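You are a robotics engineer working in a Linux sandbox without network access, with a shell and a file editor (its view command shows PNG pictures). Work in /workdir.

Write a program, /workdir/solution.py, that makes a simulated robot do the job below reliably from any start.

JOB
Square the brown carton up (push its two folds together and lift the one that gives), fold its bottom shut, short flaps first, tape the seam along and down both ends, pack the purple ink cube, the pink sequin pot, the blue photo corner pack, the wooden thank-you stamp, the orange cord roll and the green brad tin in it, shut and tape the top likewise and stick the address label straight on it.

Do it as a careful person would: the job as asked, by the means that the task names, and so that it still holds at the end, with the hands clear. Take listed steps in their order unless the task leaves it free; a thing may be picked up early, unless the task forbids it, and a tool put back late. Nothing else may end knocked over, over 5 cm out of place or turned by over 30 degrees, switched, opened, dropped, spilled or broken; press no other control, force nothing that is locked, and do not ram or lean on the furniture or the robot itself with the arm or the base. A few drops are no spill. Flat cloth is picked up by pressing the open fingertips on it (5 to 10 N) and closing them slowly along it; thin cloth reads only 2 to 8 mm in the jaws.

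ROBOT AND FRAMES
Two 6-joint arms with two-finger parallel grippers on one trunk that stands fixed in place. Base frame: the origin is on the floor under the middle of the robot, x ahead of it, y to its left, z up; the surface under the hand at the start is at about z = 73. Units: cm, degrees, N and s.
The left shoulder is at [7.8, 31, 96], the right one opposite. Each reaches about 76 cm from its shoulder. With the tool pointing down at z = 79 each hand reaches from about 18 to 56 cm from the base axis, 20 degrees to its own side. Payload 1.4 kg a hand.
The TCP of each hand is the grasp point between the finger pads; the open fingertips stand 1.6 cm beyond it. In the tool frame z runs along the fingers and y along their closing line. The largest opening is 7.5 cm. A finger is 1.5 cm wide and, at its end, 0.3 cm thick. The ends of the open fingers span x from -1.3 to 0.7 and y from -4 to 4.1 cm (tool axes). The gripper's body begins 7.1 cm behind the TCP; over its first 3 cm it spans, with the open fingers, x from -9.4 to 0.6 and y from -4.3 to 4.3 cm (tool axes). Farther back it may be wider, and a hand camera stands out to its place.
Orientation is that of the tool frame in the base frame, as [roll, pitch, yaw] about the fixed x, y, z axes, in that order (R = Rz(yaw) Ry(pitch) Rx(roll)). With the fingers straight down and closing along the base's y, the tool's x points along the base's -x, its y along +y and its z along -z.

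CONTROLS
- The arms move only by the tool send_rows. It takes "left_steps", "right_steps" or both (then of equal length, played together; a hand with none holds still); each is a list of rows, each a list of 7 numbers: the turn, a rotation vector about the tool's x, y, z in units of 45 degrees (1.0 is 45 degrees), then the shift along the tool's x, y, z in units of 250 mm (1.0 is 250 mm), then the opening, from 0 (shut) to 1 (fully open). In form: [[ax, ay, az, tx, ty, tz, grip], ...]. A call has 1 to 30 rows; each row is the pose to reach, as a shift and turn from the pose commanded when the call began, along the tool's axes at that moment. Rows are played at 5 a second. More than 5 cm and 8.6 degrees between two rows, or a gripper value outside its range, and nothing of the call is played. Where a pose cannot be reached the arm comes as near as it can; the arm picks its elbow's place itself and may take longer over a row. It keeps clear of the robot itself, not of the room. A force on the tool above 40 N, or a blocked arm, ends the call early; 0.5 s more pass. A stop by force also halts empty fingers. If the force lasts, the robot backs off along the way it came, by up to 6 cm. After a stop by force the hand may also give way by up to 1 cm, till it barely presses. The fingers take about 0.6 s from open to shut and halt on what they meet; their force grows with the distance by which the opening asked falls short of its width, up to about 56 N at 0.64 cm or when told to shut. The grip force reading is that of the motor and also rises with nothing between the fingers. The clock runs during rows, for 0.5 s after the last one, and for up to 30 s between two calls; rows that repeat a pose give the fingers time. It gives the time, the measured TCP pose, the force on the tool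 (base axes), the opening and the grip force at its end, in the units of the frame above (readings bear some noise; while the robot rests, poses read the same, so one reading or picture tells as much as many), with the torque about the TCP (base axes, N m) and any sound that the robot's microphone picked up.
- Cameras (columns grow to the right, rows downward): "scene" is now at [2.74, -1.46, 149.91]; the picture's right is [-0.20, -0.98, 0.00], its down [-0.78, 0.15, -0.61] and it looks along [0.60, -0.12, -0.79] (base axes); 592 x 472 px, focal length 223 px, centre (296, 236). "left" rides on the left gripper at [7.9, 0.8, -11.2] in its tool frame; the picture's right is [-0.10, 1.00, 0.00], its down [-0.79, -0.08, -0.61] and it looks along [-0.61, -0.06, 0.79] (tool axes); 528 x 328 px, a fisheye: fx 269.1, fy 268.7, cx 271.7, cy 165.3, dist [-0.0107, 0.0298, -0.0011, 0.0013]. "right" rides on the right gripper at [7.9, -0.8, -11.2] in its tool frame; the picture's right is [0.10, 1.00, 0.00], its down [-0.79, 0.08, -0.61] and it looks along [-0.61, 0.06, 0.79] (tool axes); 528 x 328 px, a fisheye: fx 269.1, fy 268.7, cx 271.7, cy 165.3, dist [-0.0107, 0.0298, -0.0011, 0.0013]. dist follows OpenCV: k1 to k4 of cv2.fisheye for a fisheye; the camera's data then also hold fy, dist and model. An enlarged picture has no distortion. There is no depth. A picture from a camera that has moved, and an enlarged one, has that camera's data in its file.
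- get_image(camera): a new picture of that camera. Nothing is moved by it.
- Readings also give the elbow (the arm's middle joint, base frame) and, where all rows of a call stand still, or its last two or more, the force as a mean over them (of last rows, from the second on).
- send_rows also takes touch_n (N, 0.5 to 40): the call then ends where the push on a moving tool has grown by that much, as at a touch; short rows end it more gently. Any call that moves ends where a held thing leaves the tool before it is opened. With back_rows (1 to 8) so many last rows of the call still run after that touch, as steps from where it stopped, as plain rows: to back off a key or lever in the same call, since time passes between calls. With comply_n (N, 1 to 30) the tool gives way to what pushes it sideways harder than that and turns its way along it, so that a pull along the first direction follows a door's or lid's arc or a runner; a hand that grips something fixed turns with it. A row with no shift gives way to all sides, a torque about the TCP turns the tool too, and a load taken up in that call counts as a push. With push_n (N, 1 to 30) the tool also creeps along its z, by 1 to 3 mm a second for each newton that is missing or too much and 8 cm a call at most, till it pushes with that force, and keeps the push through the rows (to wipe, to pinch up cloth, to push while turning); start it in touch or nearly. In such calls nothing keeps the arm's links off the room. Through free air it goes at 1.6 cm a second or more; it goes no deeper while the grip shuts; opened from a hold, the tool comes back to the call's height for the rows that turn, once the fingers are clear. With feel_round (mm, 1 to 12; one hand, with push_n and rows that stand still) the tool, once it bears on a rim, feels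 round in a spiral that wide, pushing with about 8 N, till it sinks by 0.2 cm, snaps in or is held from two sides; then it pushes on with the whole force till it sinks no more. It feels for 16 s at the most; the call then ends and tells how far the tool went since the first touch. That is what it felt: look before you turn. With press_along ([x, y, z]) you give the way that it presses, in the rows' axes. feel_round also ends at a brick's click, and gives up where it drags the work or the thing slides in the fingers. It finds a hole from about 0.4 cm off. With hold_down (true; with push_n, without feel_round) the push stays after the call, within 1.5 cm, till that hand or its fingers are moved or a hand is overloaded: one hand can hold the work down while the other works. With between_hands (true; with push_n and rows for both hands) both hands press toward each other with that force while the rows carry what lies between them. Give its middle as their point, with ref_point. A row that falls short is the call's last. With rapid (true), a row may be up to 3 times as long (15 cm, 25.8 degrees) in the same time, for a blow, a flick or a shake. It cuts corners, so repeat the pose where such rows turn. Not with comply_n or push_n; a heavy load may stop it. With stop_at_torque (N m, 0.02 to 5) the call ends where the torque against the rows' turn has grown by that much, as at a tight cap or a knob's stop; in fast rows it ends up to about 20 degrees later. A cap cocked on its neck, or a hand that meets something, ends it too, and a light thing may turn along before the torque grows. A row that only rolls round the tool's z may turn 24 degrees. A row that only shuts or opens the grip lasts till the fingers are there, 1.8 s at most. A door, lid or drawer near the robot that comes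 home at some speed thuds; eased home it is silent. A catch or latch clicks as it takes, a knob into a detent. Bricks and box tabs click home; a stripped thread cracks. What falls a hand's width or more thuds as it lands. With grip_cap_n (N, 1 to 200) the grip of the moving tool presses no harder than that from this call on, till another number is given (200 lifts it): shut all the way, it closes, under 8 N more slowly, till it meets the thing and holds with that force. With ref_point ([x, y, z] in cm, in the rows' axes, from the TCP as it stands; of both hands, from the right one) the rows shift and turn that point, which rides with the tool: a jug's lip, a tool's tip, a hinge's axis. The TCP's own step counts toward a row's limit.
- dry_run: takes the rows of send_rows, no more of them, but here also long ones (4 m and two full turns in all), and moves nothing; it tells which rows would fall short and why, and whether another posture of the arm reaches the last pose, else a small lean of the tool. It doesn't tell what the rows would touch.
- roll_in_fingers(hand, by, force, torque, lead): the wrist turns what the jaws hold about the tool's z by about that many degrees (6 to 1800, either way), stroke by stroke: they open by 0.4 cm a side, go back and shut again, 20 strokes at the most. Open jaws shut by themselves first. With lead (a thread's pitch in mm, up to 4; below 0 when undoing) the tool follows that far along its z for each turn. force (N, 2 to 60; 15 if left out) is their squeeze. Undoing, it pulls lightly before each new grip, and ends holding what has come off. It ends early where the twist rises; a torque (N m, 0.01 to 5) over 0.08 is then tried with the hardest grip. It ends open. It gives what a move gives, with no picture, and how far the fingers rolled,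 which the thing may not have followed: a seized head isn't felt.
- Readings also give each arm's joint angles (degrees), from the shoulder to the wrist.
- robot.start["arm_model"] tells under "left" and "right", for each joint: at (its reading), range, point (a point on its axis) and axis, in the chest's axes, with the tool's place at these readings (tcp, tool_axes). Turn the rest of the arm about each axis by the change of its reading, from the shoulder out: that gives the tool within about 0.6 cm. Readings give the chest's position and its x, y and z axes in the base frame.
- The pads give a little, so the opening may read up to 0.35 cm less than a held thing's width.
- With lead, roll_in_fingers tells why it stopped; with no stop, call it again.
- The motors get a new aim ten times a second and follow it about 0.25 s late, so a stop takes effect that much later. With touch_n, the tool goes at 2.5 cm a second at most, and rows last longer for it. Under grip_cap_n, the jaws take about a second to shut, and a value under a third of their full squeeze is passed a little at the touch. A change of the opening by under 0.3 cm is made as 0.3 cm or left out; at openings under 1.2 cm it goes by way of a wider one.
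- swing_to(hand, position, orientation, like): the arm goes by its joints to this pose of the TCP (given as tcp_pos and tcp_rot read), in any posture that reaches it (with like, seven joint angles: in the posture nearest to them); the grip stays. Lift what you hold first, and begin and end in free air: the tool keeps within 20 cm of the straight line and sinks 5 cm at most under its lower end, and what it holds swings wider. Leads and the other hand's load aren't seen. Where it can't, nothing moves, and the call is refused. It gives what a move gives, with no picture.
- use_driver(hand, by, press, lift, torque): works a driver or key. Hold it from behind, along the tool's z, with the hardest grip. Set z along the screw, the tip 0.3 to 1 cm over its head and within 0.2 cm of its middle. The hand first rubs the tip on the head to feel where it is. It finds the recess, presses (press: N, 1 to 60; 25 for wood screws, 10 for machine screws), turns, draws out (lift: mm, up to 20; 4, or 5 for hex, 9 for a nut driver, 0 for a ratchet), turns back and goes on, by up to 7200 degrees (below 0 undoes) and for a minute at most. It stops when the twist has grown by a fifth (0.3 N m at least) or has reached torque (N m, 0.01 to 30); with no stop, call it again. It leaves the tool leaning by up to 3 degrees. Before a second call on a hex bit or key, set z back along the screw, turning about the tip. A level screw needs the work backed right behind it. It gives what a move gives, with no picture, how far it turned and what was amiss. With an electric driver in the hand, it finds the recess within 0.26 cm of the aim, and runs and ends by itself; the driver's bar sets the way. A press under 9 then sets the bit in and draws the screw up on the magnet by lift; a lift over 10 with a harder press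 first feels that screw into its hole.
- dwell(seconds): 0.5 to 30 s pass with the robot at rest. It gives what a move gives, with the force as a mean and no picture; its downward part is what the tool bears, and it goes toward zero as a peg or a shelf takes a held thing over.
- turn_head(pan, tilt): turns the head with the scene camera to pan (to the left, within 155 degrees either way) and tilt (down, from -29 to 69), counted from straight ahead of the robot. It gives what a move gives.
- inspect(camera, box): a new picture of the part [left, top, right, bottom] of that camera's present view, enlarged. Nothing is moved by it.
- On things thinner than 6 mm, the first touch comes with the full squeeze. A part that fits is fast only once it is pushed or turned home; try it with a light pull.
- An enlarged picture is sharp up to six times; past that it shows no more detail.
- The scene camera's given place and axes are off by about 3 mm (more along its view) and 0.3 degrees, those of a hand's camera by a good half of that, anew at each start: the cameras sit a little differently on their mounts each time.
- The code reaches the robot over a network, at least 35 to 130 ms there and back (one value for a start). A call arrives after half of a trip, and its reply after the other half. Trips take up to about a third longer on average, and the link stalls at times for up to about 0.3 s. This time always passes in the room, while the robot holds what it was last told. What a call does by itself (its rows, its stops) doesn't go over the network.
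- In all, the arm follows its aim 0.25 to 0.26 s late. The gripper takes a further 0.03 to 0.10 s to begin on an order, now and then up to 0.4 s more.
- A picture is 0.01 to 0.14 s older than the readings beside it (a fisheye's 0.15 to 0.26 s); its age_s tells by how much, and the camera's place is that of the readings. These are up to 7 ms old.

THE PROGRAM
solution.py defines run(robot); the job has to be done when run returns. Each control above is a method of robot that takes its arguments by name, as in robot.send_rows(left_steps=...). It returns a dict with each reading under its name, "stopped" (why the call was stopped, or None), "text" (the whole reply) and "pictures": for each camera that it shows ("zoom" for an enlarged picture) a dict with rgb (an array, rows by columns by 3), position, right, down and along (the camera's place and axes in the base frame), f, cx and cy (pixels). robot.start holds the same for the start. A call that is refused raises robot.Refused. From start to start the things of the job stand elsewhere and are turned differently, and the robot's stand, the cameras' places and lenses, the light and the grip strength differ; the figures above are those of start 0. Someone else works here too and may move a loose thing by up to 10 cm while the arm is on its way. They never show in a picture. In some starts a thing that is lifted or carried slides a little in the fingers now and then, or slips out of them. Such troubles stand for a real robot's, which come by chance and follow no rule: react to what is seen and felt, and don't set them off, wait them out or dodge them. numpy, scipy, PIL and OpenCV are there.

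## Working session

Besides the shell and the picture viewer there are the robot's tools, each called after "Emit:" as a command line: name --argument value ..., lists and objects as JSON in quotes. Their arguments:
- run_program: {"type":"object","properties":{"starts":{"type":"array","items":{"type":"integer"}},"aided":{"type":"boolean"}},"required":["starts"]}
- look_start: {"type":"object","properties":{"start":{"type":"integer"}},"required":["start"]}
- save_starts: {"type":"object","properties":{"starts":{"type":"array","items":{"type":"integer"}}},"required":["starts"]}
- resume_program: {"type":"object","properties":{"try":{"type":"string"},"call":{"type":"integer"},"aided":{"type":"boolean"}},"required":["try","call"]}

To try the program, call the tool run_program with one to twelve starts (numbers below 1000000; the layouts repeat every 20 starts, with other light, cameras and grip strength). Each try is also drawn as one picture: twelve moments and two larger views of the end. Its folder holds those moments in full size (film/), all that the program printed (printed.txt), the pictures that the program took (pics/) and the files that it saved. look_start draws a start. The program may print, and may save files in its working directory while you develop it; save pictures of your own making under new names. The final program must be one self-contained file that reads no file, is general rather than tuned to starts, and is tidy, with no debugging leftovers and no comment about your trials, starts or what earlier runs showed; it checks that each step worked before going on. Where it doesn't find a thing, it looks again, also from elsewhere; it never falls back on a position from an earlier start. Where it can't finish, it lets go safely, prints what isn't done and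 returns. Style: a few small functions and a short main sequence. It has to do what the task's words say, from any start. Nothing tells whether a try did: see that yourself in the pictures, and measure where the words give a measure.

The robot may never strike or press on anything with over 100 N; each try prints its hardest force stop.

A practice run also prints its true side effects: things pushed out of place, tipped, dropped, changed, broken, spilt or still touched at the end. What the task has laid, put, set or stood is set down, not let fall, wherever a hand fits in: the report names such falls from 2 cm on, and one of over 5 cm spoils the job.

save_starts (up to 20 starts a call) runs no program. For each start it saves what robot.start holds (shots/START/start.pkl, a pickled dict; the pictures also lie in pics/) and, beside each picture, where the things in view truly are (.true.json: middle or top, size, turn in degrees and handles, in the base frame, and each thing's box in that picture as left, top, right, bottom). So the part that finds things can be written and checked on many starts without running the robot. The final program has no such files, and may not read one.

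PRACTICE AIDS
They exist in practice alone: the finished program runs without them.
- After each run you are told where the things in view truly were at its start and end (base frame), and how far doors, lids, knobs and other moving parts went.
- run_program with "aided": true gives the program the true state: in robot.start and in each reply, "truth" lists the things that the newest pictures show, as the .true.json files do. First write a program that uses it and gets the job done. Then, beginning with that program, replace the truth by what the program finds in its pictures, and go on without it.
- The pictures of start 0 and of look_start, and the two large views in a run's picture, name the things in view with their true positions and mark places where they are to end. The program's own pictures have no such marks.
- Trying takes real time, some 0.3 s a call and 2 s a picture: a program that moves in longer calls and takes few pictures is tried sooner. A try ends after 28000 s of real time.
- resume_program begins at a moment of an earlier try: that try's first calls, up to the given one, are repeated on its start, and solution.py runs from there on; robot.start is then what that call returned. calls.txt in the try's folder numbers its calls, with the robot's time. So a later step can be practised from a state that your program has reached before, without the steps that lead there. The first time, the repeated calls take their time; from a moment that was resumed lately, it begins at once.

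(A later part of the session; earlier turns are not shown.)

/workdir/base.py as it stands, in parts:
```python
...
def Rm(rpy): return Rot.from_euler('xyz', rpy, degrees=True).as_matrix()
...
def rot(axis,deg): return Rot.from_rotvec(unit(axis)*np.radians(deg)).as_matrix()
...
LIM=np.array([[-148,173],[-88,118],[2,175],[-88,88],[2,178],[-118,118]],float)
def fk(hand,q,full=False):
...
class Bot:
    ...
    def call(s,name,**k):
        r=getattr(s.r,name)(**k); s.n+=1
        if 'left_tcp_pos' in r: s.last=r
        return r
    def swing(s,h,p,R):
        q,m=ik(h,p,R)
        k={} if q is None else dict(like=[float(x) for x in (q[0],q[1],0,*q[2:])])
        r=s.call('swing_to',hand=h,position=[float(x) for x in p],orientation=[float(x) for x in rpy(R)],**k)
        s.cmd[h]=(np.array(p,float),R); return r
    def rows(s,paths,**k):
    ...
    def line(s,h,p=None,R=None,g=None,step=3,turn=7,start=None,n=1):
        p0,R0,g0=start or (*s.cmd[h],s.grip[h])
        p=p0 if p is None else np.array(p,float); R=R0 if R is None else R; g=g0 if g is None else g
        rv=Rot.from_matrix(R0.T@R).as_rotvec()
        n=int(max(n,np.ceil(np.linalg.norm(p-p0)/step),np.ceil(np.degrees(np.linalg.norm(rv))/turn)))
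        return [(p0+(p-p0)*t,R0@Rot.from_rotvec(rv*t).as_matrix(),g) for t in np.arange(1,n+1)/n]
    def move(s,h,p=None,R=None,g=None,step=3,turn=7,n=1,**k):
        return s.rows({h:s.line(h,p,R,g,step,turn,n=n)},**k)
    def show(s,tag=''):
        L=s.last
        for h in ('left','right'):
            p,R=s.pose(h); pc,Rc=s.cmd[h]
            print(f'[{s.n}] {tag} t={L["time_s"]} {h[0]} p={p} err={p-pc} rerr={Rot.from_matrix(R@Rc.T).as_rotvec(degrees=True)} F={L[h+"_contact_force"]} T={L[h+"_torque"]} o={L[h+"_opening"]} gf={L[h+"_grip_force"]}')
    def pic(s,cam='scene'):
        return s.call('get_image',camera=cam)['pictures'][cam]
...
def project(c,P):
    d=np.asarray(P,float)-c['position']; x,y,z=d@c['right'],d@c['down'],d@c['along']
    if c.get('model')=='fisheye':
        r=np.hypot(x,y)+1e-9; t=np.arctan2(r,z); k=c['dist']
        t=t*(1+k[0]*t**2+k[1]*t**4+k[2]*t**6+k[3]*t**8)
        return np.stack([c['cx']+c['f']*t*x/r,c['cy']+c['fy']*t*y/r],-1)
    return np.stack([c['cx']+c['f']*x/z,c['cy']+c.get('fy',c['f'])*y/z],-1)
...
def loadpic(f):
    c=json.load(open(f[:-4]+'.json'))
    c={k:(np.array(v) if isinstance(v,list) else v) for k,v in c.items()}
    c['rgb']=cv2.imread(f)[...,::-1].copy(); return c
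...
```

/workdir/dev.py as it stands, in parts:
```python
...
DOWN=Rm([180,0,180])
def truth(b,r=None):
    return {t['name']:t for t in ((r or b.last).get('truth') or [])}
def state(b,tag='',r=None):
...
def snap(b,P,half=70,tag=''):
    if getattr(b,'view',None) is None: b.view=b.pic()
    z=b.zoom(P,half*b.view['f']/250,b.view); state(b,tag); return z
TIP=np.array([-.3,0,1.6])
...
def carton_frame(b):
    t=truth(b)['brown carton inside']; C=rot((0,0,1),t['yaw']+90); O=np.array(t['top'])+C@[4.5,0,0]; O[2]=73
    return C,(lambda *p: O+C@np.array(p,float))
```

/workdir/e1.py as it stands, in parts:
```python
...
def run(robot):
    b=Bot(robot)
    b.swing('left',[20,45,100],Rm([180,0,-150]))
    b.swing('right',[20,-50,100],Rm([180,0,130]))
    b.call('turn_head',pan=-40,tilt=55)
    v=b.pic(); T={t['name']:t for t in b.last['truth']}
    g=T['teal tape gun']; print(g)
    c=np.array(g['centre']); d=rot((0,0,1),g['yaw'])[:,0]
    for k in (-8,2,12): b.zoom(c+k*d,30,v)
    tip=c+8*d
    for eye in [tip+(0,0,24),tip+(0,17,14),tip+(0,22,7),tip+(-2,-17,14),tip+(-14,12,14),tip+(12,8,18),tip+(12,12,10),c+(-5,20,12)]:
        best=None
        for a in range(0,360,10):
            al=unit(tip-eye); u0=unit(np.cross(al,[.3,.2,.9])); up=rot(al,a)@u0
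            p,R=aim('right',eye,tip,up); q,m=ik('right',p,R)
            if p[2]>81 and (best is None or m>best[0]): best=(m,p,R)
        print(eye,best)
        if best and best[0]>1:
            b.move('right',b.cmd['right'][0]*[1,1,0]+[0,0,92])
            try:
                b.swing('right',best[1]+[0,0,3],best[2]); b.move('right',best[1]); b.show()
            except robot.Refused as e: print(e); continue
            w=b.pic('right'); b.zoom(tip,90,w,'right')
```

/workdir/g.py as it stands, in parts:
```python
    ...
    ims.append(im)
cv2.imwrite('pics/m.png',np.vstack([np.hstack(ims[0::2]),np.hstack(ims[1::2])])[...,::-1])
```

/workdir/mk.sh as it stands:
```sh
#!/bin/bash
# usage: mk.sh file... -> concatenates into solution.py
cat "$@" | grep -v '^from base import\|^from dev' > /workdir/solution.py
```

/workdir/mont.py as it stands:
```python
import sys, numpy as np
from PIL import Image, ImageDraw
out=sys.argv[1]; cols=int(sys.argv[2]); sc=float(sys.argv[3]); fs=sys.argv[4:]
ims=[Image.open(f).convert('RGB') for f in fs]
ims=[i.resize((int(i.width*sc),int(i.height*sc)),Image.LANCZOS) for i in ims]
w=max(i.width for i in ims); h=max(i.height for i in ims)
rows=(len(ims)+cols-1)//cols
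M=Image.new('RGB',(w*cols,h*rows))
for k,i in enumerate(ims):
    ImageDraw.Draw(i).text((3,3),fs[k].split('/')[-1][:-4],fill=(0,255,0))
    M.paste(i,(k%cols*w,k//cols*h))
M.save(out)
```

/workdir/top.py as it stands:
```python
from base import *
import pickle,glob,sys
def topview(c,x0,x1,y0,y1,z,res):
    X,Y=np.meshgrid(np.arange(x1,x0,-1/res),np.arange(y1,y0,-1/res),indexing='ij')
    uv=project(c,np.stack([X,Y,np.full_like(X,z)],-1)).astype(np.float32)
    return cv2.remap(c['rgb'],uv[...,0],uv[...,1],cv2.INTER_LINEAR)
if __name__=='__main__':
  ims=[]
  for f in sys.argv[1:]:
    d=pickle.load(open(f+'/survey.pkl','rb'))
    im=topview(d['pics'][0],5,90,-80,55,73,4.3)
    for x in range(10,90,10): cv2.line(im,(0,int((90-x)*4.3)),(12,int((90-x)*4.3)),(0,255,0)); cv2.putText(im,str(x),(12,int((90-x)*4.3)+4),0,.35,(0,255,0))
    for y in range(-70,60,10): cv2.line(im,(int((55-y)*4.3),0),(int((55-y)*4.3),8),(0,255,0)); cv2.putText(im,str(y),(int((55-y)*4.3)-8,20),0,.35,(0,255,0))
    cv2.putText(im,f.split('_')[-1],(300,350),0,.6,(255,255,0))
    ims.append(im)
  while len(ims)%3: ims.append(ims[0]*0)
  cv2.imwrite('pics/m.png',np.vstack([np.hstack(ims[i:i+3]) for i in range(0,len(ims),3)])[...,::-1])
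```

Emit:
run_program --starts '[1]' --aided true

```text
start 1: the program ran to its end; ended at 26 s after 23 calls; force stops 5, the hardest at 57 N; side effects: swap label is still touched; picture: runs/010_start1/film.png
truly, at the start (base frame, cm): brown carton middle [41.7, -12.7, 73.2], turned -106.0 degrees; purple ink cube middle [35.2, 30.9, 74.6], turned -102.0 degrees; brown carton inside top [37.4, -11.5, 80.8], turned -106.0 degrees; pink sequin pot middle [34.1, 23.4, 74.8], turned -97.0 degrees; blue photo corner pack middle [33.0, 15.9, 74.7], turned -101.0 degrees; wooden thank-you stamp middle [42.7, 29.8, 74.7], turned -96.0 degrees; orange cord roll middle [41.6, 22.3, 74.9], turned -100.0 degrees; green brad tin middle [40.5, 14.8, 74.5], turned -95.0 degrees; address label middle [55.6, 11.2, 80.5], turned -80.0 degrees; brown carton left bottom flap middle [34.5, -7.0, 73.8], turned to 0.0 degrees (shut 90.0, open 0.0); brown carton front bottom flap middle [33.2, -10.2, 73.2], turned to 0.0 degrees (shut 90.0, open 0.0); brown carton left wall middle [42.7, -9.3, 73.8], turned to 2.0 degrees (shut 90.0, open 0.0); brown carton back bottom flap middle [29.0, -24.6, 74.1], turned to 0.0 degrees (shut 90.0, open 0.0); supplies tray middle [37.9, 22.8, 73.5], turned -98.0 degrees; brown carton back wall middle [37.5, -27.1, 74.1], turned to 178.0 degrees (shut 90.0, open 0.0); brown carton left top flap middle [50.8, -11.7, 73.8], turned to 0.0 degrees (shut 90.0, open 0.0)
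truly, at the end (base frame, cm): brown carton middle [41.9, -12.1, 73.2], turned -106.0 degrees; purple ink cube middle [35.2, 30.9, 74.6], turned -102.0 degrees; brown carton inside top [37.6, -10.8, 80.8], turned -106.0 degrees; pink sequin pot middle [34.1, 23.4, 74.8], turned -97.0 degrees; blue photo corner pack middle [33.0, 15.9, 74.7], turned -101.0 degrees; wooden thank-you stamp middle [42.7, 29.8, 74.7], turned -96.0 degrees; orange cord roll middle [41.6, 22.3, 74.9], turned -100.0 degrees; green brad tin middle [40.5, 14.8, 74.5], turned -95.0 degrees; address label middle [55.6, 11.1, 80.5], turned -80.0 degrees; brown carton left wall middle [42.9, -8.7, 73.8], turned to 2.0 degrees (shut 90.0, open 0.0); brown carton left bottom flap middle [34.7, -6.3, 73.8], turned to 0.0 degrees (shut 90.0, open 0.0); brown carton left top flap middle [51.0, -11.1, 73.8], turned to 0.0 degrees (shut 90.0, open 0.0); brown carton front bottom flap middle [33.3, -9.6, 73.2], turned to 0.0 degrees (shut 90.0, open 0.0); brown carton front top flap middle [50.4, -14.6, 73.2], turned to 0.0 degrees (shut 90.0, open 0.0); brown carton back wall middle [37.7, -26.5, 74.1], turned to 178.0 degrees (shut 90.0, open 0.0); brown carton back top flap middle [46.2, -29.0, 74.1], turned to 0.0 degrees (shut 90.0, open 0.0)
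truly, parts that move: brown carton left bottom flap turns from 90 (shut) to 0 (open) degrees: 0 at the start, 0 to 0 on the way, 0 at the end; brown carton front bottom flap turns from 90 (shut) to 0 (open) degrees: 0 at the start, 0 to 0 on the way, 0 at the end; brown carton left wall turns from 90 (shut) to 0 (open) degrees: 2 at the start, 2 to 2 on the way, 2 at the end; brown carton back bottom flap turns from 90 (shut) to 0 (open) degrees: 0 at the start, 0 to 0 on the way, 0 at the end; brown carton back wall turns from 90 (shut) to 0 (open) degrees: 178 at the start, 178 to 178 on the way, 178 at the end; brown carton left top flap turns from 90 (shut) to 0 (open) degrees: 0 at the start, 0 to 0 on the way, 0 at the end; brown carton back top flap turns from 90 (shut) to 0 (open) degrees: 0 at the start, 0 to 0 on the way, 0 at the end; brown carton front top flap turns from 90 (shut) to 0 (open) degrees: 0 at the start, 0 to 0 on the way, 0 at the end
] o=0.15 gf=1.4
[9] push t=8.9 r p=[ 32.62 -39.42  74.76] err=[0. 0. 0.] rerr=[0. 0. 0.] F=[-0.2, 1.2, 0.3] T=[0.0, 0.0, 0.02] o=0.0 gf=42.2
[9]  C[41.7, -12.7, 73.2] yaw-106.0 tilt0 in[37.4, -11.5, 80.8],-106.0 lw=2 lbf=0 ltf=0 bw=178 fbf=0 bbf=0 ftf=0
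[10] a10 t=10.5 l p=[43.89 -0.8  75.76] err=[ 0.03  0.   -0.01] rerr=[-0.  -0.1  0. ] F=[-2.4, 1.9, 5.0] T=[0.11, -0.3, 0.25] o=0.16 gf=0.8
[10] a10 t=10.5 r p=[ 33.45 -37.4   76.7 ] err=[ 0.15  0.01 -0.15] rerr=[ 0.43 -0.33  0.4 ] F=[0.1, -0.3, -1.0] T=[0.04, -0.01, -0.01] o=0.0 gf=41.9
[11]  C[41.9, -12.1, 73.2] yaw-106.0 tilt0 in[37.6, -10.8, 80.8],-106.0 lw=2 lbf=0 bw=178 ltf=0 bbf=0 fbf=0 ftf=0
[12] a30 t=12.1 l p=[43.89 -0.8  75.76] err=[ 0.03  0.   -0.01] rerr=[ 0.09 -0.1   0.14] F=[-2.5, 2.3, 4.8] T=[0.15, -0.38, 0.27] o=0.16 gf=0.9
[12] a30 t=12.1 r p=[ 33.99 -35.63  81.52] err=[ 0.19  0.02 -0.1 ] rerr=[ 0.08 -0.44  0.4 ] F=[1.3, -1.2, -1.2] T=[0.04, -0.04, 0.02] o=0.0 gf=42.4
[13]  C[41.9, -12.1, 73.2] yaw-106.0 tilt0 in[37.6, -10.8, 80.8],-106.0 lw=2 lbf=0 bw=178 ltf=0 fbf=0 bbf=0 ftf=0
[14] a60 t=13.7 l p=[43.9  -0.8  75.76] err=[ 0.04  0.   -0.01] rerr=[ 0.09 -0.1   0.14] F=[-3.5, 1.0, 3.6] T=[0.22, -0.36, 0.26] o=0.16 gf=1.4
[14] a60 t=13.7 r p=[ 35.41 -30.26  86.83] err=[ 0.1   0.14 -0.14] rerr=[ 0.26 -0.18  0.6 ] F=[1.4, -0.1, -1.0] T=[0.0, 0.02, 0.05] o=0.0 gf=42.2
[15]  C[41.9, -12.1, 73.2] yaw-106.0 tilt0 in[37.6, -10.8, 80.8],-106.0 lw=2 lbf=0 ltf=0 bw=178 fbf=0 bbf=0 ftf=0
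[16] a90 t=15.3 l p=[43.91 -0.8  75.76] err=[ 0.05  0.   -0.01] rerr=[ 0.09 -0.1   0.14] F=[-3.4, 1.1, 4.9] T=[0.21, -0.37, 0.25] o=0.16 gf=1.5
[16] a90 t=15.3 r p=[ 37.53 -23.36  88.99] err=[ 0.18 -0.07  0.03] rerr=[ 0.5  -0.45  0.7 ] F=[-2.4, 0.2, -0.9] T=[0.01, -0.04, 0.01] o=0.0 gf=42.4
[17]  C[41.9, -12.1, 73.2] yaw-106.0 tilt0 in[37.6, -10.8, 80.8],-106.0 lw=2 lbf=0 ltf=0 fbf=0 bw=178 ftf=0 bbf=0
[18] a110 t=17.0 l p=[43.91 -0.8  75.75] err=[ 0.05  0.   -0.02] rerr=[ 0.09 -0.1   0.14] F=[-2.7, 0.7, 4.0] T=[0.2, -0.4, 0.27] o=0.16 gf=1.7
[18] a110 t=17.0 r p=[ 38.88 -18.35  88.16] err=[0.14 0.07 0.04] rerr=[ 0.3 -0.4  0.4] F=[-1.5, -0.7, 0.5] T=[0.03, -0.01, 0.0] o=0.0 gf=42.0
[19]  C[41.9, -12.1, 73.2] yaw-106.0 tilt0 in[37.6, -10.8, 80.8],-106.0 lw=2 lbf=0 ltf=0 fbf=0 ftf=0 bw=178 bbf=0
[21]  C[41.9, -12.1, 73.2] yaw-106.0 tilt0 in[37.6, -10.8, 80.8],-106.0 lw=2 lbf=0 ltf=0 fbf=0 ftf=0 bw=178 btf=0
[23]  C[41.9, -12.1, 73.2] yaw-106.0 tilt0 in[37.6, -10.8, 80.8],-106.0 lw=2 lbf=0 ltf=0 fbf=0 ftf=0 bw=178 btf=0
```

```bash
cd /workdir; cat > g2.py <<'EOF'
from base import *
C=rot((0,0,1),4); O=np.array([35.7,-42.8,73]); res=26
def view(f,z,x0=-17,x1=17):
    c=loadpic('runs/005_start16/pics/'+f+'.png')
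    X,Y=np.meshgrid(np.arange(x0,x1,1/res),np.arange(8,-8,-1/res))
    P=np.stack([X,Y,0*X+z],-1)@C.T+O
    uv=project(c,P).astype(np.float32)
    im=cv2.remap(c['rgb'],uv[...,0],uv[...,1],cv2.INTER_LINEAR)
    im=(255*(im/255.)**.7).astype(np.uint8)
    for k in range(x0,x1):
        u=int((k-x0)*res); cv2.putText(im,str(k),(u-6,12),0,.35,(0,255,0))
        for j in range(-8,8): cv2.circle(im,(u,int((8-j)*res)),1,(0,255,0) if k%5 and j%5 else (255,0,0),-1)
    for j in range(-8,8): cv2.putText(im,str(j),(2,int((8-j)*res)+3),0,.35,(0,255,0))
    cv2.putText(im,f+f' z={z}',(40,400),0,.5,(255,255,0))
    return im
ims=[view('005_zoom',4.3),view('007_zoom',5.3),view('012_zoom',5.3),view('012_zoom',.3),view('032_zoom',5.3),view('026_zoom',4.3)]
cv2.imwrite('pics/m.png',np.vstack([np.hstack(ims[i:i+2]) for i in (0,2,4)])[...,::-1])
EOF
python3 g2.py
```

```text
(no output)
```

View /workdir/pics/m.png

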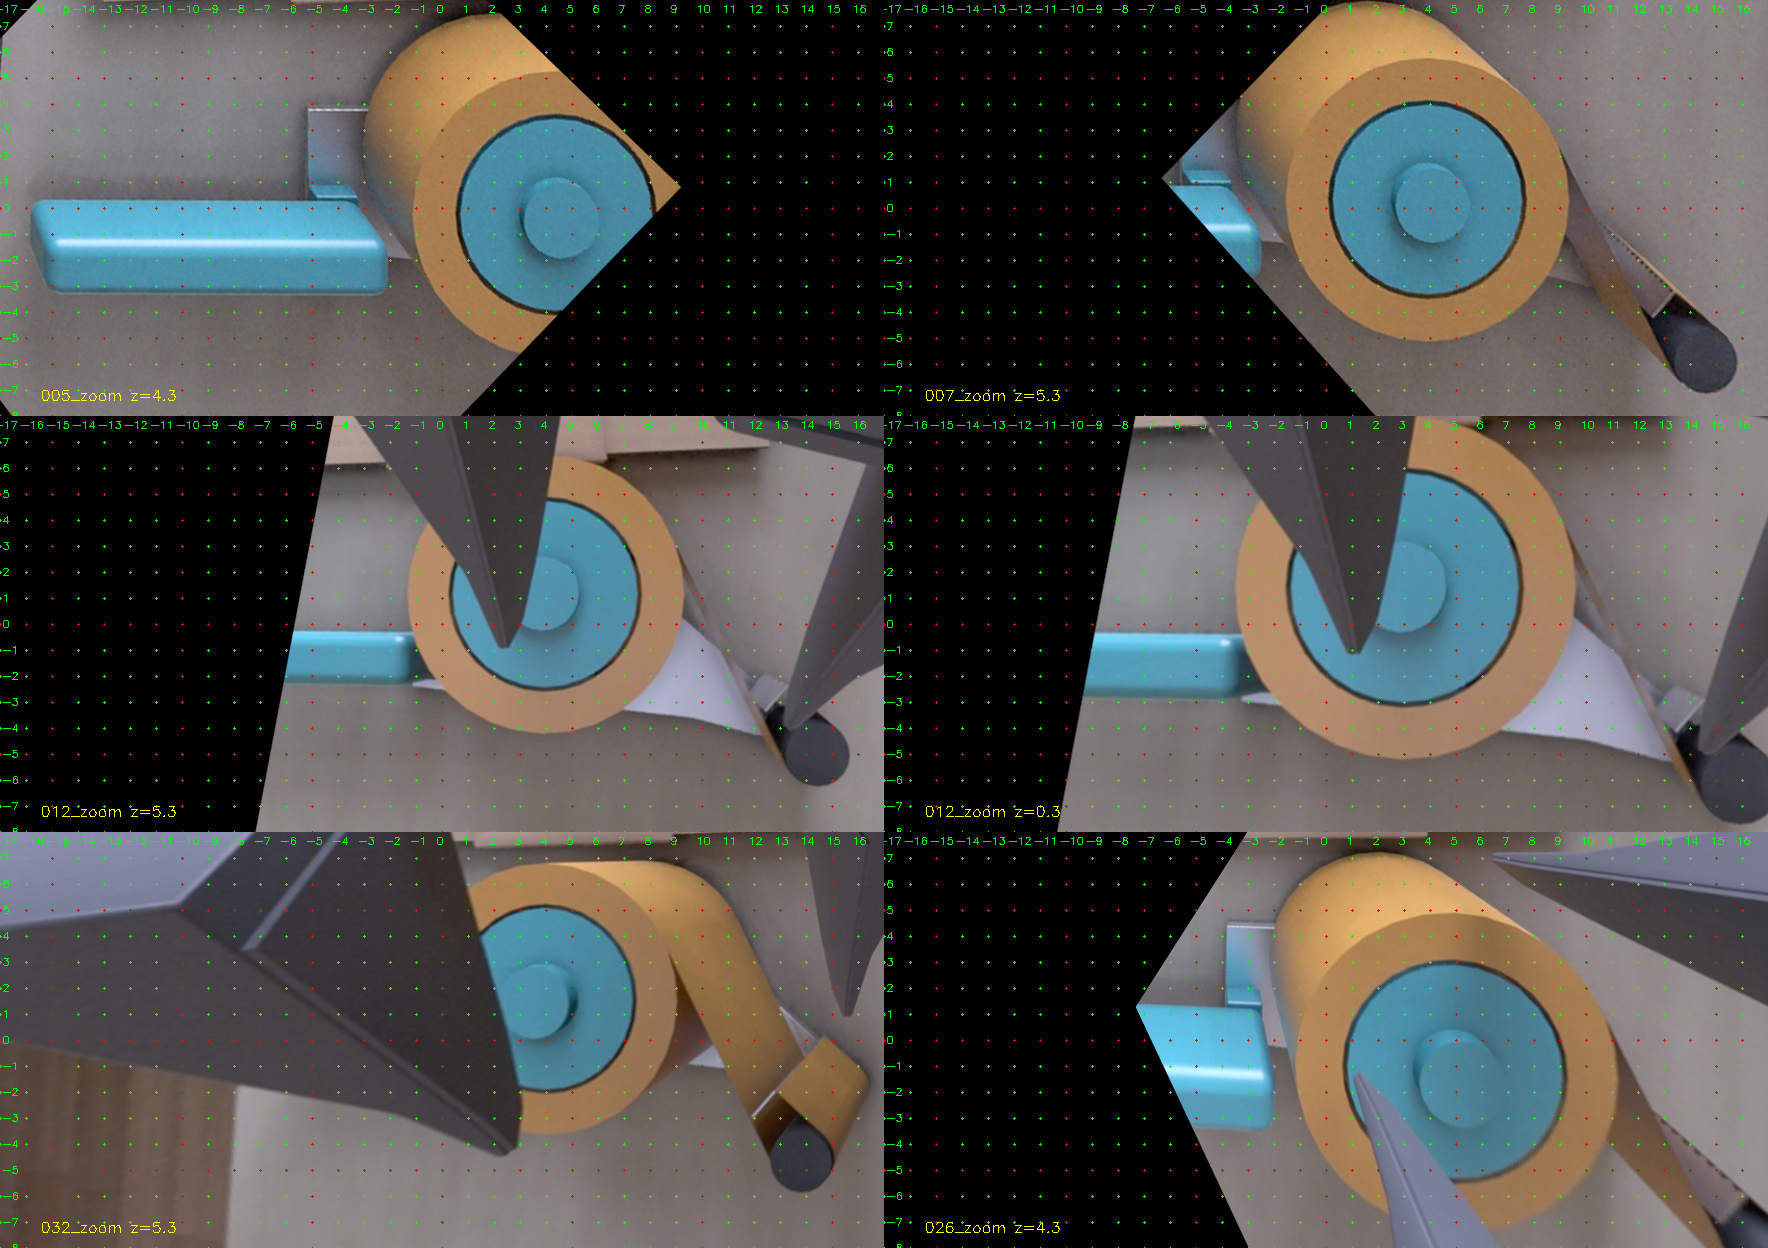

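```bash
cd /workdir
cat > col.py <<'EOF'
from base import *
def ikv(hand,p,R):
    """Vectorised inverse kinematics: joint angles, margin to the limits (deg) and arm spheres."""
    s=1 if hand=='right' else -1
    base=np.array([6,-30*s,96.])
    W=p+R@np.array([-4.4,0,-16.63]); w=W-base
    a1=np.arctan2(w[...,1],w[...,0]); o=np.zeros_like(a1)
    er=np.stack([np.cos(a1),np.sin(a1),o],-1); et=np.stack([-np.sin(a1),np.cos(a1),o],-1); ez=np.array([0,0,1.])
    dot=lambda a,b:(a*b).sum(-1)
    z=R[...,2]
    b=np.arcsin(np.clip(dot(z,et),-1,1)); pit=np.arctan2(-z[...,2],dot(z,er))
    n5=np.sin(pit)[...,None]*er+np.cos(pit)[...,None]*ez
    roll=np.arctan2(dot(R[...,1],n5),-dot(R[...,0],n5))
    r=np.hypot(w[...,0],w[...,1])-2-7.4*np.cos(pit); h=w[...,2]+7.4*np.sin(pit)
    L1,L2=26.4,25.224; d=np.hypot(r,h)
    el=np.arctan2(h,r)+np.arccos(np.clip((d*d+L1*L1-L2*L2)/(2*d*L1),-1,1))
    f=np.arctan2(h-L1*np.sin(el),r-L1*np.cos(el))
    q2=90-np.degrees(el); q3=103.76-np.degrees(f)-q2
    q=np.stack([s*np.degrees(a1),q2,q3,(np.degrees(pit)-q2-q3+270)%360-180,90-s*np.degrees(b),s*np.degrees(roll)],-1)
    m=np.minimum(np.minimum(q-LIM[:,0],LIM[:,1]-q).min(-1),(51.2-d)*10)
    S=base+2*er; J=S+r[...,None]*er+h[...,None]*ez; E=S+L1*(np.cos(el)[...,None]*er+np.sin(el)[...,None]*ez)
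    E2=E+5*(np.cos(f+1.33)[...,None]*er+np.sin(f+1.33)[...,None]*ez)
    pts=np.stack([W,W+5.5*n5,J,(J+W+5*n5)/2,J*.75+E2*.25,(J+E2)/2,J*.25+E2*.75,(E+E2)/2,E*.7+S*.3,E*.35+S*.65],-2)
    return q,m,pts
ARM_R=np.array([3.3,4.2,4.5,4,4,4.2,4.5,6,4.5,4.5])
def hand_spheres(g):
    h=g*3.75; S=[(-4.4,0,-10,3.1),(-4.4,0,-13,3.1),(-8.2,0,-9.3,1.7),(8,0,-11.7,2),(4.5,0,-11.7,.7),(1,0,-11.7,.7)]
    S+=[(x,y,-7,1.3) for x in (-8.4,-4.4,-.6) for y in (-3.1,0,3.1)]
    for s in (1,-1):
        S+=[(x,s*(h+1.3),-5.8,1.3) for x in (-8.3,-4.4,-.7)]+[(-4.6,s*(h+.8),-3.6,.9),(-.4,s*(h+.9),-3.3,.9),(-2.6,s*(h+.5),-1.5,.6),(-.1,s*(h+.5),-1.5,.6)]
    return np.array(S)
def body(hand,p,R,g):
    q,m,pts=ikv(hand,p,R); S=hand_spheres(g)
    return m,np.concatenate([p[...,None,:]+np.einsum('...ij,kj->...ki',R,S[:,:3]),pts],-2),np.concatenate([S[:,3],ARM_R])
def box(c,R,half): return (np.array(c,float),np.array(R),np.array(half,float))
def gap(pts,rad,b):
    d=np.abs((pts-b[0])@b[1])-b[2]
    return (np.linalg.norm(np.maximum(d,0),axis=-1)+np.minimum(d.max(-1),0)-rad).min(-1)
TABLE=box((50,0,63),np.eye(3),(100,100,10))
def gun_boxes(c,yaw):
    R=rot((0,0,1),yaw); o=np.array([c[0],c[1],73.])
    return [box(o+R@[3.7,.85,2.9],R@rot((0,0,1),a),(5.4,2.3,2.9)) for a in (0,45,90,135)]+[box(o+R@[-8.9,-1.7,2.9],R,(6.5,1.2,1.7)),box(o+R@[12,-2.5,2.8],R@rot((0,0,1),-55),(4.5,1.5,2.8))]
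def world(T):
    O={'table':[TABLE]}
    if 'address label' in T:
        t=T['address label']; R=rot((0,0,1),t['yaw']+90); c=np.array(t['centre'])
        O['feeder']=[box(c+R@[2.6,0,-3.8],R,(5.9,6,3.8)),box(c,R,(5.7,3.8,.1))]
    O['items']=[box(T[k]['centre'],rot((0,0,1),T[k]['yaw']),np.array(T[k]['size'])/2) for k in T if k.split()[0] in ('purple','pink','blue','wooden','orange','green')]
    if 'teal tape gun' in T: O['gun']=gun_boxes(T['teal tape gun']['centre'],T['teal tape gun']['yaw'])
    return O
def report(hand,path,O):
    p=np.array([x[0] for x in path]); R=np.array([x[1] for x in path]); m,pts,rad=body(hand,p,R,max(x[2] for x in path))
    return f'{hand} margin {m.min():.0f} '+' '.join(f'{k}:{min(gap(pts,rad,b).min() for b in v):.1f}' for k,v in O.items() if v)
def best(hand,tips,Rs,g,obst,cost=0,offset=(-.3,0,1.6),want=1.5):
    """tips (n,3); Rs (k,n or 1,3,3) candidates; returns the index of the best."""
    Rs=np.broadcast_to(Rs,(len(Rs),len(tips),3,3)); p=np.array(tips)-Rs@np.array(offset)
    m,pts,rad=body(hand,p,Rs,g); m=m.min(-1)
    c=np.min([gap(pts,rad,b).min(-1) for b in obst],0)
    sc=cost+np.maximum(0,12-m)*3+np.maximum(0,3-m)*100+np.maximum(0,want-c)*40+np.maximum(0,.3-c)*200
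    i=int(np.argmin(sc)); return i,m[i],c[i]
EOF
python3 - <<'EOF'
from col import *
for h in ('left','right'):
    q=np.array([20,30,80,20,50,40.]); p,R,P,A=fk(h,q,1); o=ikv(h,p,R); print(o[0],o[1],o[2][2],P[3])
EOF
sed -i 's/from base import\\|^from dev/from base import\\|^from dev\\|^from col/' mk.sh; cat mk.sh
cat > e4.py <<'EOF'
from dev import *
from col import *
def run(robot):
    b=Bot(robot)
    b.swing('right',*fk('right',[-65,-20,110,70,90,0]))
    b.pic(); state(b); T=truth(b); T.update(truth(b,robot.start)); O=world(T)
    C,W=carton_frame(b)
    RL=C@rot((1,0,0),-40)@rot((0,1,0),-20)@DOWN; RR=C@rot((1,0,0),35)@DOWN
    tip=TIP
    pl=W(-1,12.2,.3)-RL@tip; pr=W(-1,-27.4,.3)-RR@tip
    print(report('left',[(pl,RL,0)],O),report('right',[(pr,RR,0)],O))
    b.rows({'left':b.line('left',pl+[0,0,12],RL,0),'right':b.line('right',pr+[0,0,12],RR,0)})
    b.rows({'left':b.line('left',pl,step=2),'right':b.line('right',pr,step=2)}); b.show('down')
    for i in range(2):
        b.rows({'left':b.line('left',pl-[0,0,.3*(i+1)]),'right':b.line('right',pr-[0,0,.3*(i+1)])}); b.show('down')
    V=W(0,-7,5)
    snap(b,V,80)
    b.rows({'left':b.line('left',pl+C@[0,-1,-.4]),'right':b.line('right',pr+C@[0,2.5,-.3],step=.5)}); b.show('push'); state(b)
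    for a0,a1 in ((0,10),(10,30),(30,60),(60,90),(90,110)):
        path=[]
        for a in np.linspace(a0,a1,6)[1:]:
            R=C@rot((1,0,0),35-a/4)@DOWN
            path.append((W(-1,-11-13.9*np.cos(np.radians(a)),13.9*np.sin(np.radians(a)))-R@tip,R,0))
        b.rows({'right':path}); b.show(f'a{a1}'); snap(b,V,80)
    b.move('right',b.cmd['right'][0]+[0,-12,3],step=1); snap(b,V,80)
    b.call('dwell',seconds=5); snap(b,V,80)
EOF
./mk.sh base.py dev.py col.py e4.py
```

```text
[20. 30. 80. 20. 50. 40.] 48.000000000000014 [ 43.85  16.23 116.12] [ 43.85  16.23 116.12]
[20. 30. 80. 20. 50. 40.] 48.000000000000014 [ 43.85 -16.23 116.12] [ 43.85 -16.23 116.12]
#!/bin/bash
# usage: mk.sh file... -> concatenates into solution.py
cat "$@" | grep -v '^from base import\|^from dev\|^from col' > /workdir/solution.py
```

Emit:
run_program --starts '[11]' --aided true

```text
start 11: the program crashed; ended at 9 s after 10 calls; force stops 1, the hardest at 40 N; side effects: swap gun is still touched; picture: runs/011_start11/film.png
truly, at the start (base frame, cm): brown carton middle [38.7, -24.3, 73.2], turned -88.0 degrees; purple ink cube middle [30.6, 23.1, 74.6], turned -89.0 degrees; brown carton inside top [34.2, -24.5, 80.8], turned -88.0 degrees; pink sequin pot middle [31.2, 15.5, 74.8], turned -84.0 degrees; blue photo corner pack middle [31.8, 8.0, 74.7], turned -88.0 degrees; wooden thank-you stamp middle [38.1, 23.7, 74.7], turned -83.0 degrees; orange cord roll middle [38.8, 16.2, 74.9], turned -87.0 degrees; green brad tin middle [39.4, 8.6, 74.5], turned -82.0 degrees; address label middle [54.5, 6.6, 80.5], turned -91.0 degrees; brown carton left bottom flap middle [30.1, -21.1, 73.8], turned to 0.0 degrees (shut 90.0, open 0.0); supplies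 tray middle [35.0, 15.8, 73.5], turned -85.0 degrees; brown carton left wall middle [38.6, -20.8, 73.8], turned to 2.0 degrees (shut 90.0, open 0.0); brown carton front bottom flap middle [29.8, -24.7, 73.2], turned to 0.1 degrees (shut 90.0, open 0.0); brown carton left top flap middle [47.1, -20.5, 73.8], turned to 0.0 degrees (shut 90.0, open 0.0); brown carton front top flap middle [47.6, -24.0, 73.2], turned to 0.1 degrees (shut 90.0, open 0.0); brown carton back bottom flap middle [30.4, -39.6, 74.1], turned to 0.0 degrees (shut 90.0, open 0.0)
truly, at the end (base frame, cm): brown carton middle [38.7, -24.3, 73.2], turned -88.0 degrees; purple ink cube middle [30.6, 23.1, 74.6], turned -89.0 degrees; brown carton inside top [34.2, -24.5, 80.8], turned -88.0 degrees; pink sequin pot middle [31.2, 15.5, 74.8], turned -84.0 degrees; blue photo corner pack middle [31.8, 8.0, 74.7], turned -88.0 degrees; wooden thank-you stamp middle [38.1, 23.7, 74.7], turned -83.0 degrees; orange cord roll middle [38.8, 16.2, 74.9], turned -87.0 degrees; green brad tin middle [39.4, 8.6, 74.5], turned -82.0 degrees; address label middle [54.5, 6.6, 80.5], turned -91.0 degrees; brown carton left wall middle [38.6, -20.8, 73.8], turned to 2.0 degrees (shut 90.0, open 0.0); brown carton right bottom flap middle [30.9, -43.1, 73.4], turned to -0.0 degrees (shut 90.0, open 0.0); brown carton right wall middle [39.4, -42.8, 73.4], turned to 2.0 degrees (shut 90.0, open 0.0); teal tape gun middle [40.0, -61.1, 75.9], turned 16.0 degrees; brown carton left bottom flap middle [30.1, -21.1, 73.8], turned to 0.0 degrees (shut 90.0, open 0.0); brown carton back bottom flap middle [30.4, -39.6, 74.1], turned to 0.0 degrees (shut 90.0, open 0.0); brown carton back wall middle [39.3, -39.3, 74.1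], turned to 178.0 degrees (shut 90.0, open 0.0)
truly, parts that move: brown carton left bottom flap turns from 90 (shut) to 0 (open) degrees: 0 at the start, 0 to 0 on the way, 0 at the end; brown carton left wall turns from 90 (shut) to 0 (open) degrees: 2 at the start, 2 to 2 on the way, 2 at the end; brown carton front bottom flap turns from 90 (shut) to 0 (open) degrees: 0.1 at the start, 0.1 to 0.1 on the way, 0.1 at the end; brown carton left top flap turns from 90 (shut) to 0 (open) degrees: 0 at the start, 0 to 0 on the way, 0 at the end; brown carton front top flap turns from 90 (shut) to 0 (open) degrees: 0.1 at the start, 0.1 to 0.1 on the way, 0.1 at the end; brown carton back bottom flap turns from 90 (shut) to 0 (open) degrees: 0 at the start, 0 to 0 on the way, 0 at the end; brown carton back wall turns from 90 (shut) to 0 (open) degrees: 178 at the start, 178 to 178 on the way, 178 at the end; brown carton right bottom flap turns from 90 (shut) to 0 (open) degrees: -0 at the start, -0 to -0 on the way, -0 at the end
 0 6 [ 38.39 -52.69  84.61] (array([-40.83,  71.34,  31.37, 102.75,  65.12, -48.53]), np.float64(-14.752314989371541))
[4] down t=6.5 l p=[ 36.39 -11.22  74.53] err=[-0.02  0.09  0.16] rerr=[ 0.14 -0.28  0.15] F=[-0.8, 0.1, 0.3] T=[0.02, 0.03, 0.01] o=0.0 gf=35.9
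[4] down t=6.5 r p=[ 35.31 -53.08  76.95] err=[-3.08 -0.39  2.34] rerr=[-4.99  0.53 -9.18] F=[-1.4, 2.7, 3.5] T=[-0.08, -0.06, 0.02] o=0.0 gf=35.7
[5] down t=7.2 l p=[ 36.35 -11.35  74.45] err=[-0.06 -0.04  0.38] rerr=[-0.28 -0.19 -0.16] F=[-2.0, 2.5, 4.4] T=[0.05, 0.02, -0.01] o=0.0 gf=36.2
[5] down t=7.2 r p=[ 35.24 -52.87  76.82] err=[-3.15 -0.18  2.51] rerr=[-4.27  0.8  -9.37] F=[-1.8, 3.2, 4.9] T=[-0.15, -0.16, 0.03] o=0.0 gf=35.9
[6] down t=8.0 l p=[ 36.45 -11.52  74.38] err=[ 0.04 -0.21  0.61] rerr=[-0.96 -0.27 -0.34] F=[-1.9, 5.3, 7.8] T=[0.0, 0.05, -0.08] o=0.0 gf=36.9
[6] down t=8.0 r p=[ 35.16 -52.61  76.61] err=[-3.23  0.08  2.6 ] rerr=[-3.46  1.07 -9.47] F=[-1.3, 3.9, 5.4] T=[-0.23, -0.13, 0.07] o=0.0 gf=35.6
[8]  C[38.7, -24.3, 73.2] yaw-88.0 tilt0 in[34.2, -24.5, 80.8],-88.0 lw=2 teal tape gun[39.9, -60.8, 76.2] yaw16.0 tilt7 lbf=0 bbf=0 bw=178 ltf=0 fbf=0
STOPPED stopped in row 3 (left hand): the force on the tool passed its limit at 40 N (the readings are from after the stop); the commanded pose is now the measured one
[9] push t=9.3 l p=[ 36.79 -12.41  74.81] err=[0. 0. 0.] rerr=[0. 0. 0.] F=[0.0, 0.3, 0.3] T=[-0.02, 0.0, -0.01] o=0.0 gf=0.0
[9] push t=9.3 r p=[ 35.21 -52.17  76.82] err=[0. 0. 0.] rerr=[0. 0. 0.] F=[-0.8, 2.3, 1.9] T=[-0.07, -0.06, 0.0] o=0.0 gf=35.9
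[9]  C[38.7, -24.3, 73.2] yaw-88.0 tilt0 in[34.2, -24.5, 80.8],-88.0 lw=2 teal tape gun[40.0, -61.1, 75.9] yaw16.0 tilt0 lbf=0 bbf=0 bw=178 ltf=0 fbf=0
Traceback (most recent call last):
  File "solution.py", line 234, in run
    b.rows({'right':path}); b.show(f'a{a1}'); snap(b,V,80)
    ~~~~~~^^^^^^^^^^^^^^^^
  File "solution.py", line 74, in rows
    r=s.call('send_rows',**a,**k)
  File "solution.py", line 54, in call
    r=getattr(s.r,name)(**k); s.n+=1
Refused: row 1 steps farther than a row can; nothing moved
```

```bash
cd /workdir; cat >> col.py <<'EOF'
def grid(hand,p,pitch=range(-20,81,10),side=range(-60,61,10),roll=range(-105,106,15)):
    az=np.degrees(np.arctan2(p[1]-(30 if hand=='left' else -30),p[0]-6))
    A=np.array([(a,b,c) for a in pitch for b in side for c in roll],float)
    return rot((0,0,1),az)@Rot.from_euler('YX',A[:,:2]*[-1,1],degrees=True).as_matrix()@Rm([180,0,180])@Rot.from_euler('z',A[:,2],degrees=True).as_matrix()
def angle(a,b): return np.degrees(np.arccos(np.clip((a*np.array(b)).sum(-1),-1,1)))
def jpath(hand,a,b,g,speed=1.0):
    qa=ikv(hand,*a)[0]; qb=ikv(hand,*b)[0]
    t=np.linspace(0,1,25); P=[fk(hand,qa+(qb-qa)*s) for s in t]
    d=max(max(np.linalg.norm(P[i+1][0]-P[i][0])/4.2,np.degrees(Rot.from_matrix(P[i][1].T@P[i+1][1]).magnitude())/7.5) for i in range(24))*24
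    n=int(np.ceil(d/speed))+1
    return [(*fk(hand,qa+(qb-qa)*s),g) for s in np.arange(1,n)/n]+[(b[0],b[1],g)]
def raised(hand,p,R,z):
    """the pose lifted to height z, leaning forward as far as the wrist needs."""
    p2=np.array([p[0],p[1],max(p[2],z)]); az=np.arctan2(p[1]-(30 if hand=='left' else -30),p[0]-6)
    ax=np.array([np.sin(az),-np.cos(az),0]); m0=min(4,ikv(hand,p,R)[1])
    for a in range(0,80,4):
        R2=rot(ax,a)@R
        if ikv(hand,p2,R2)[1]>=m0-.01: break
    return p2,R2
def route(b,hand,p,R,g,z,last=2.0):
    p=np.array(p,float); a=raised(hand,*b.cmd[hand],z); e=raised(hand,p,R,z)
    return b.line(hand,*a,step=4)+jpath(hand,a,e,g)+b.line(hand,p,R,g,step=last,start=(*e,g))
PARK={'right':fk('right',[-65,-20,110,70,90,0]),'left':fk('left',[-15,-35,125,80,90,0])}
EOF
cat > e4.py <<'EOF'
from dev import *
from col import *
def drag(b,C,W,O2,yaw2):
    """slide the flat carton; hand presses on the back wall"""
    grab=np.array([-1,-7.5,1.1]); C2=rot((0,0,1),yaw2)
    R=C@DOWN; p=W(*grab)-R@TIP
    b.rows({'right':route(b,'right',p+[0,0,1],R,1,85)})
    b.move('right',p-[0,0,.7],step=.6); b.show('press')
    R2=C2@DOWN
    b.move('right',O2+C2@grab-R2@TIP-[0,0,.7],R2,step=1,turn=3); b.show('drag'); state(b)
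    b.move('right',b.cmd['right'][0]+[0,0,5])
def run(robot):
    b=Bot(robot)
    b.rows({h:jpath(h,b.cmd[h],PARK[h],1) for h in PARK})
    b.pic(); state(b); T=truth(b); T.update(truth(b,robot.start)); O=world(T)
    C,W=carton_frame(b)
    drag(b,C,W,np.array([36,-15,73.]),0); state(b)
    C,W=carton_frame(b)
    obst=O['feeder']+O['items']+O['gun']
    sq=box(W(0,0,8),C,(12.5,11,7))
    tl=W(-1,11.5,.2); Rs=grid('left',tl)
    i,m,c=best('left',[tl],Rs[:,None],0,obst+[TABLE,sq],angle(Rs[:,:,1],C@[0,.75,-.66])+angle(Rs[:,:,2],C@[0,-.66,-.75]),want=.8); RL=Rs[i]; print('L',m,c,RL[:,2],RL[:,1])
    tr=W(-1,-27,.2); Rs=grid('right',tr)
    i,m,c=best('right',[tr,W(-1,-11,14),W(-1,-6,13)],Rs[:,None],0,obst+[TABLE],angle(Rs[:,:,1],C@[0,.97,.26])+angle(Rs[:,:,2],C@[0,.26,-.97]),want=.8); RR=Rs[i]; print('R',m,c,RR[:,2],RR[:,1])
    tip=TIP
    pl=tl-RL@tip; pr=tr-RR@tip
    print(report('left',[(pl,RL,0)],O),report('right',[(pr,RR,0)],O))
    b.rows({'left':route(b,'left',pl+[0,0,1],RL,0,90),'right':route(b,'right',pr+[0,0,1],RR,0,85)})
    for i in range(2):
        b.rows({'left':b.line('left',pl-[0,0,.3*i]),'right':b.line('right',pr-[0,0,.3*i])}); b.show('down')
    V=W(0,-7,5)
    snap(b,V,80)
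    b.move('right',pr+[0,0,.1])
    b.move('right',pr+C@[0,2.2,.1],step=.5); b.show('push'); state(b)
    for a0,a1 in ((0,10),(10,30),(30,60),(60,90),(90,110)):
        path=[]
        for a in np.linspace(a0,a1,6)[1:]:
            path.append((W(-1,-10.4-14.4*np.cos(np.radians(a)),.3+14.0*np.sin(np.radians(a)))-RR@tip,RR,0))
        b.rows({'right':path}); b.show(f'a{a1}'); snap(b,V,80)
    b.move('right',b.cmd['right'][0]+[0,-12,3],step=1); snap(b,V,80)
    b.call('dwell',seconds=5); snap(b,V,80)
EOF
./mk.sh base.py dev.py col.py e4.py
```

```text
(no output)
```

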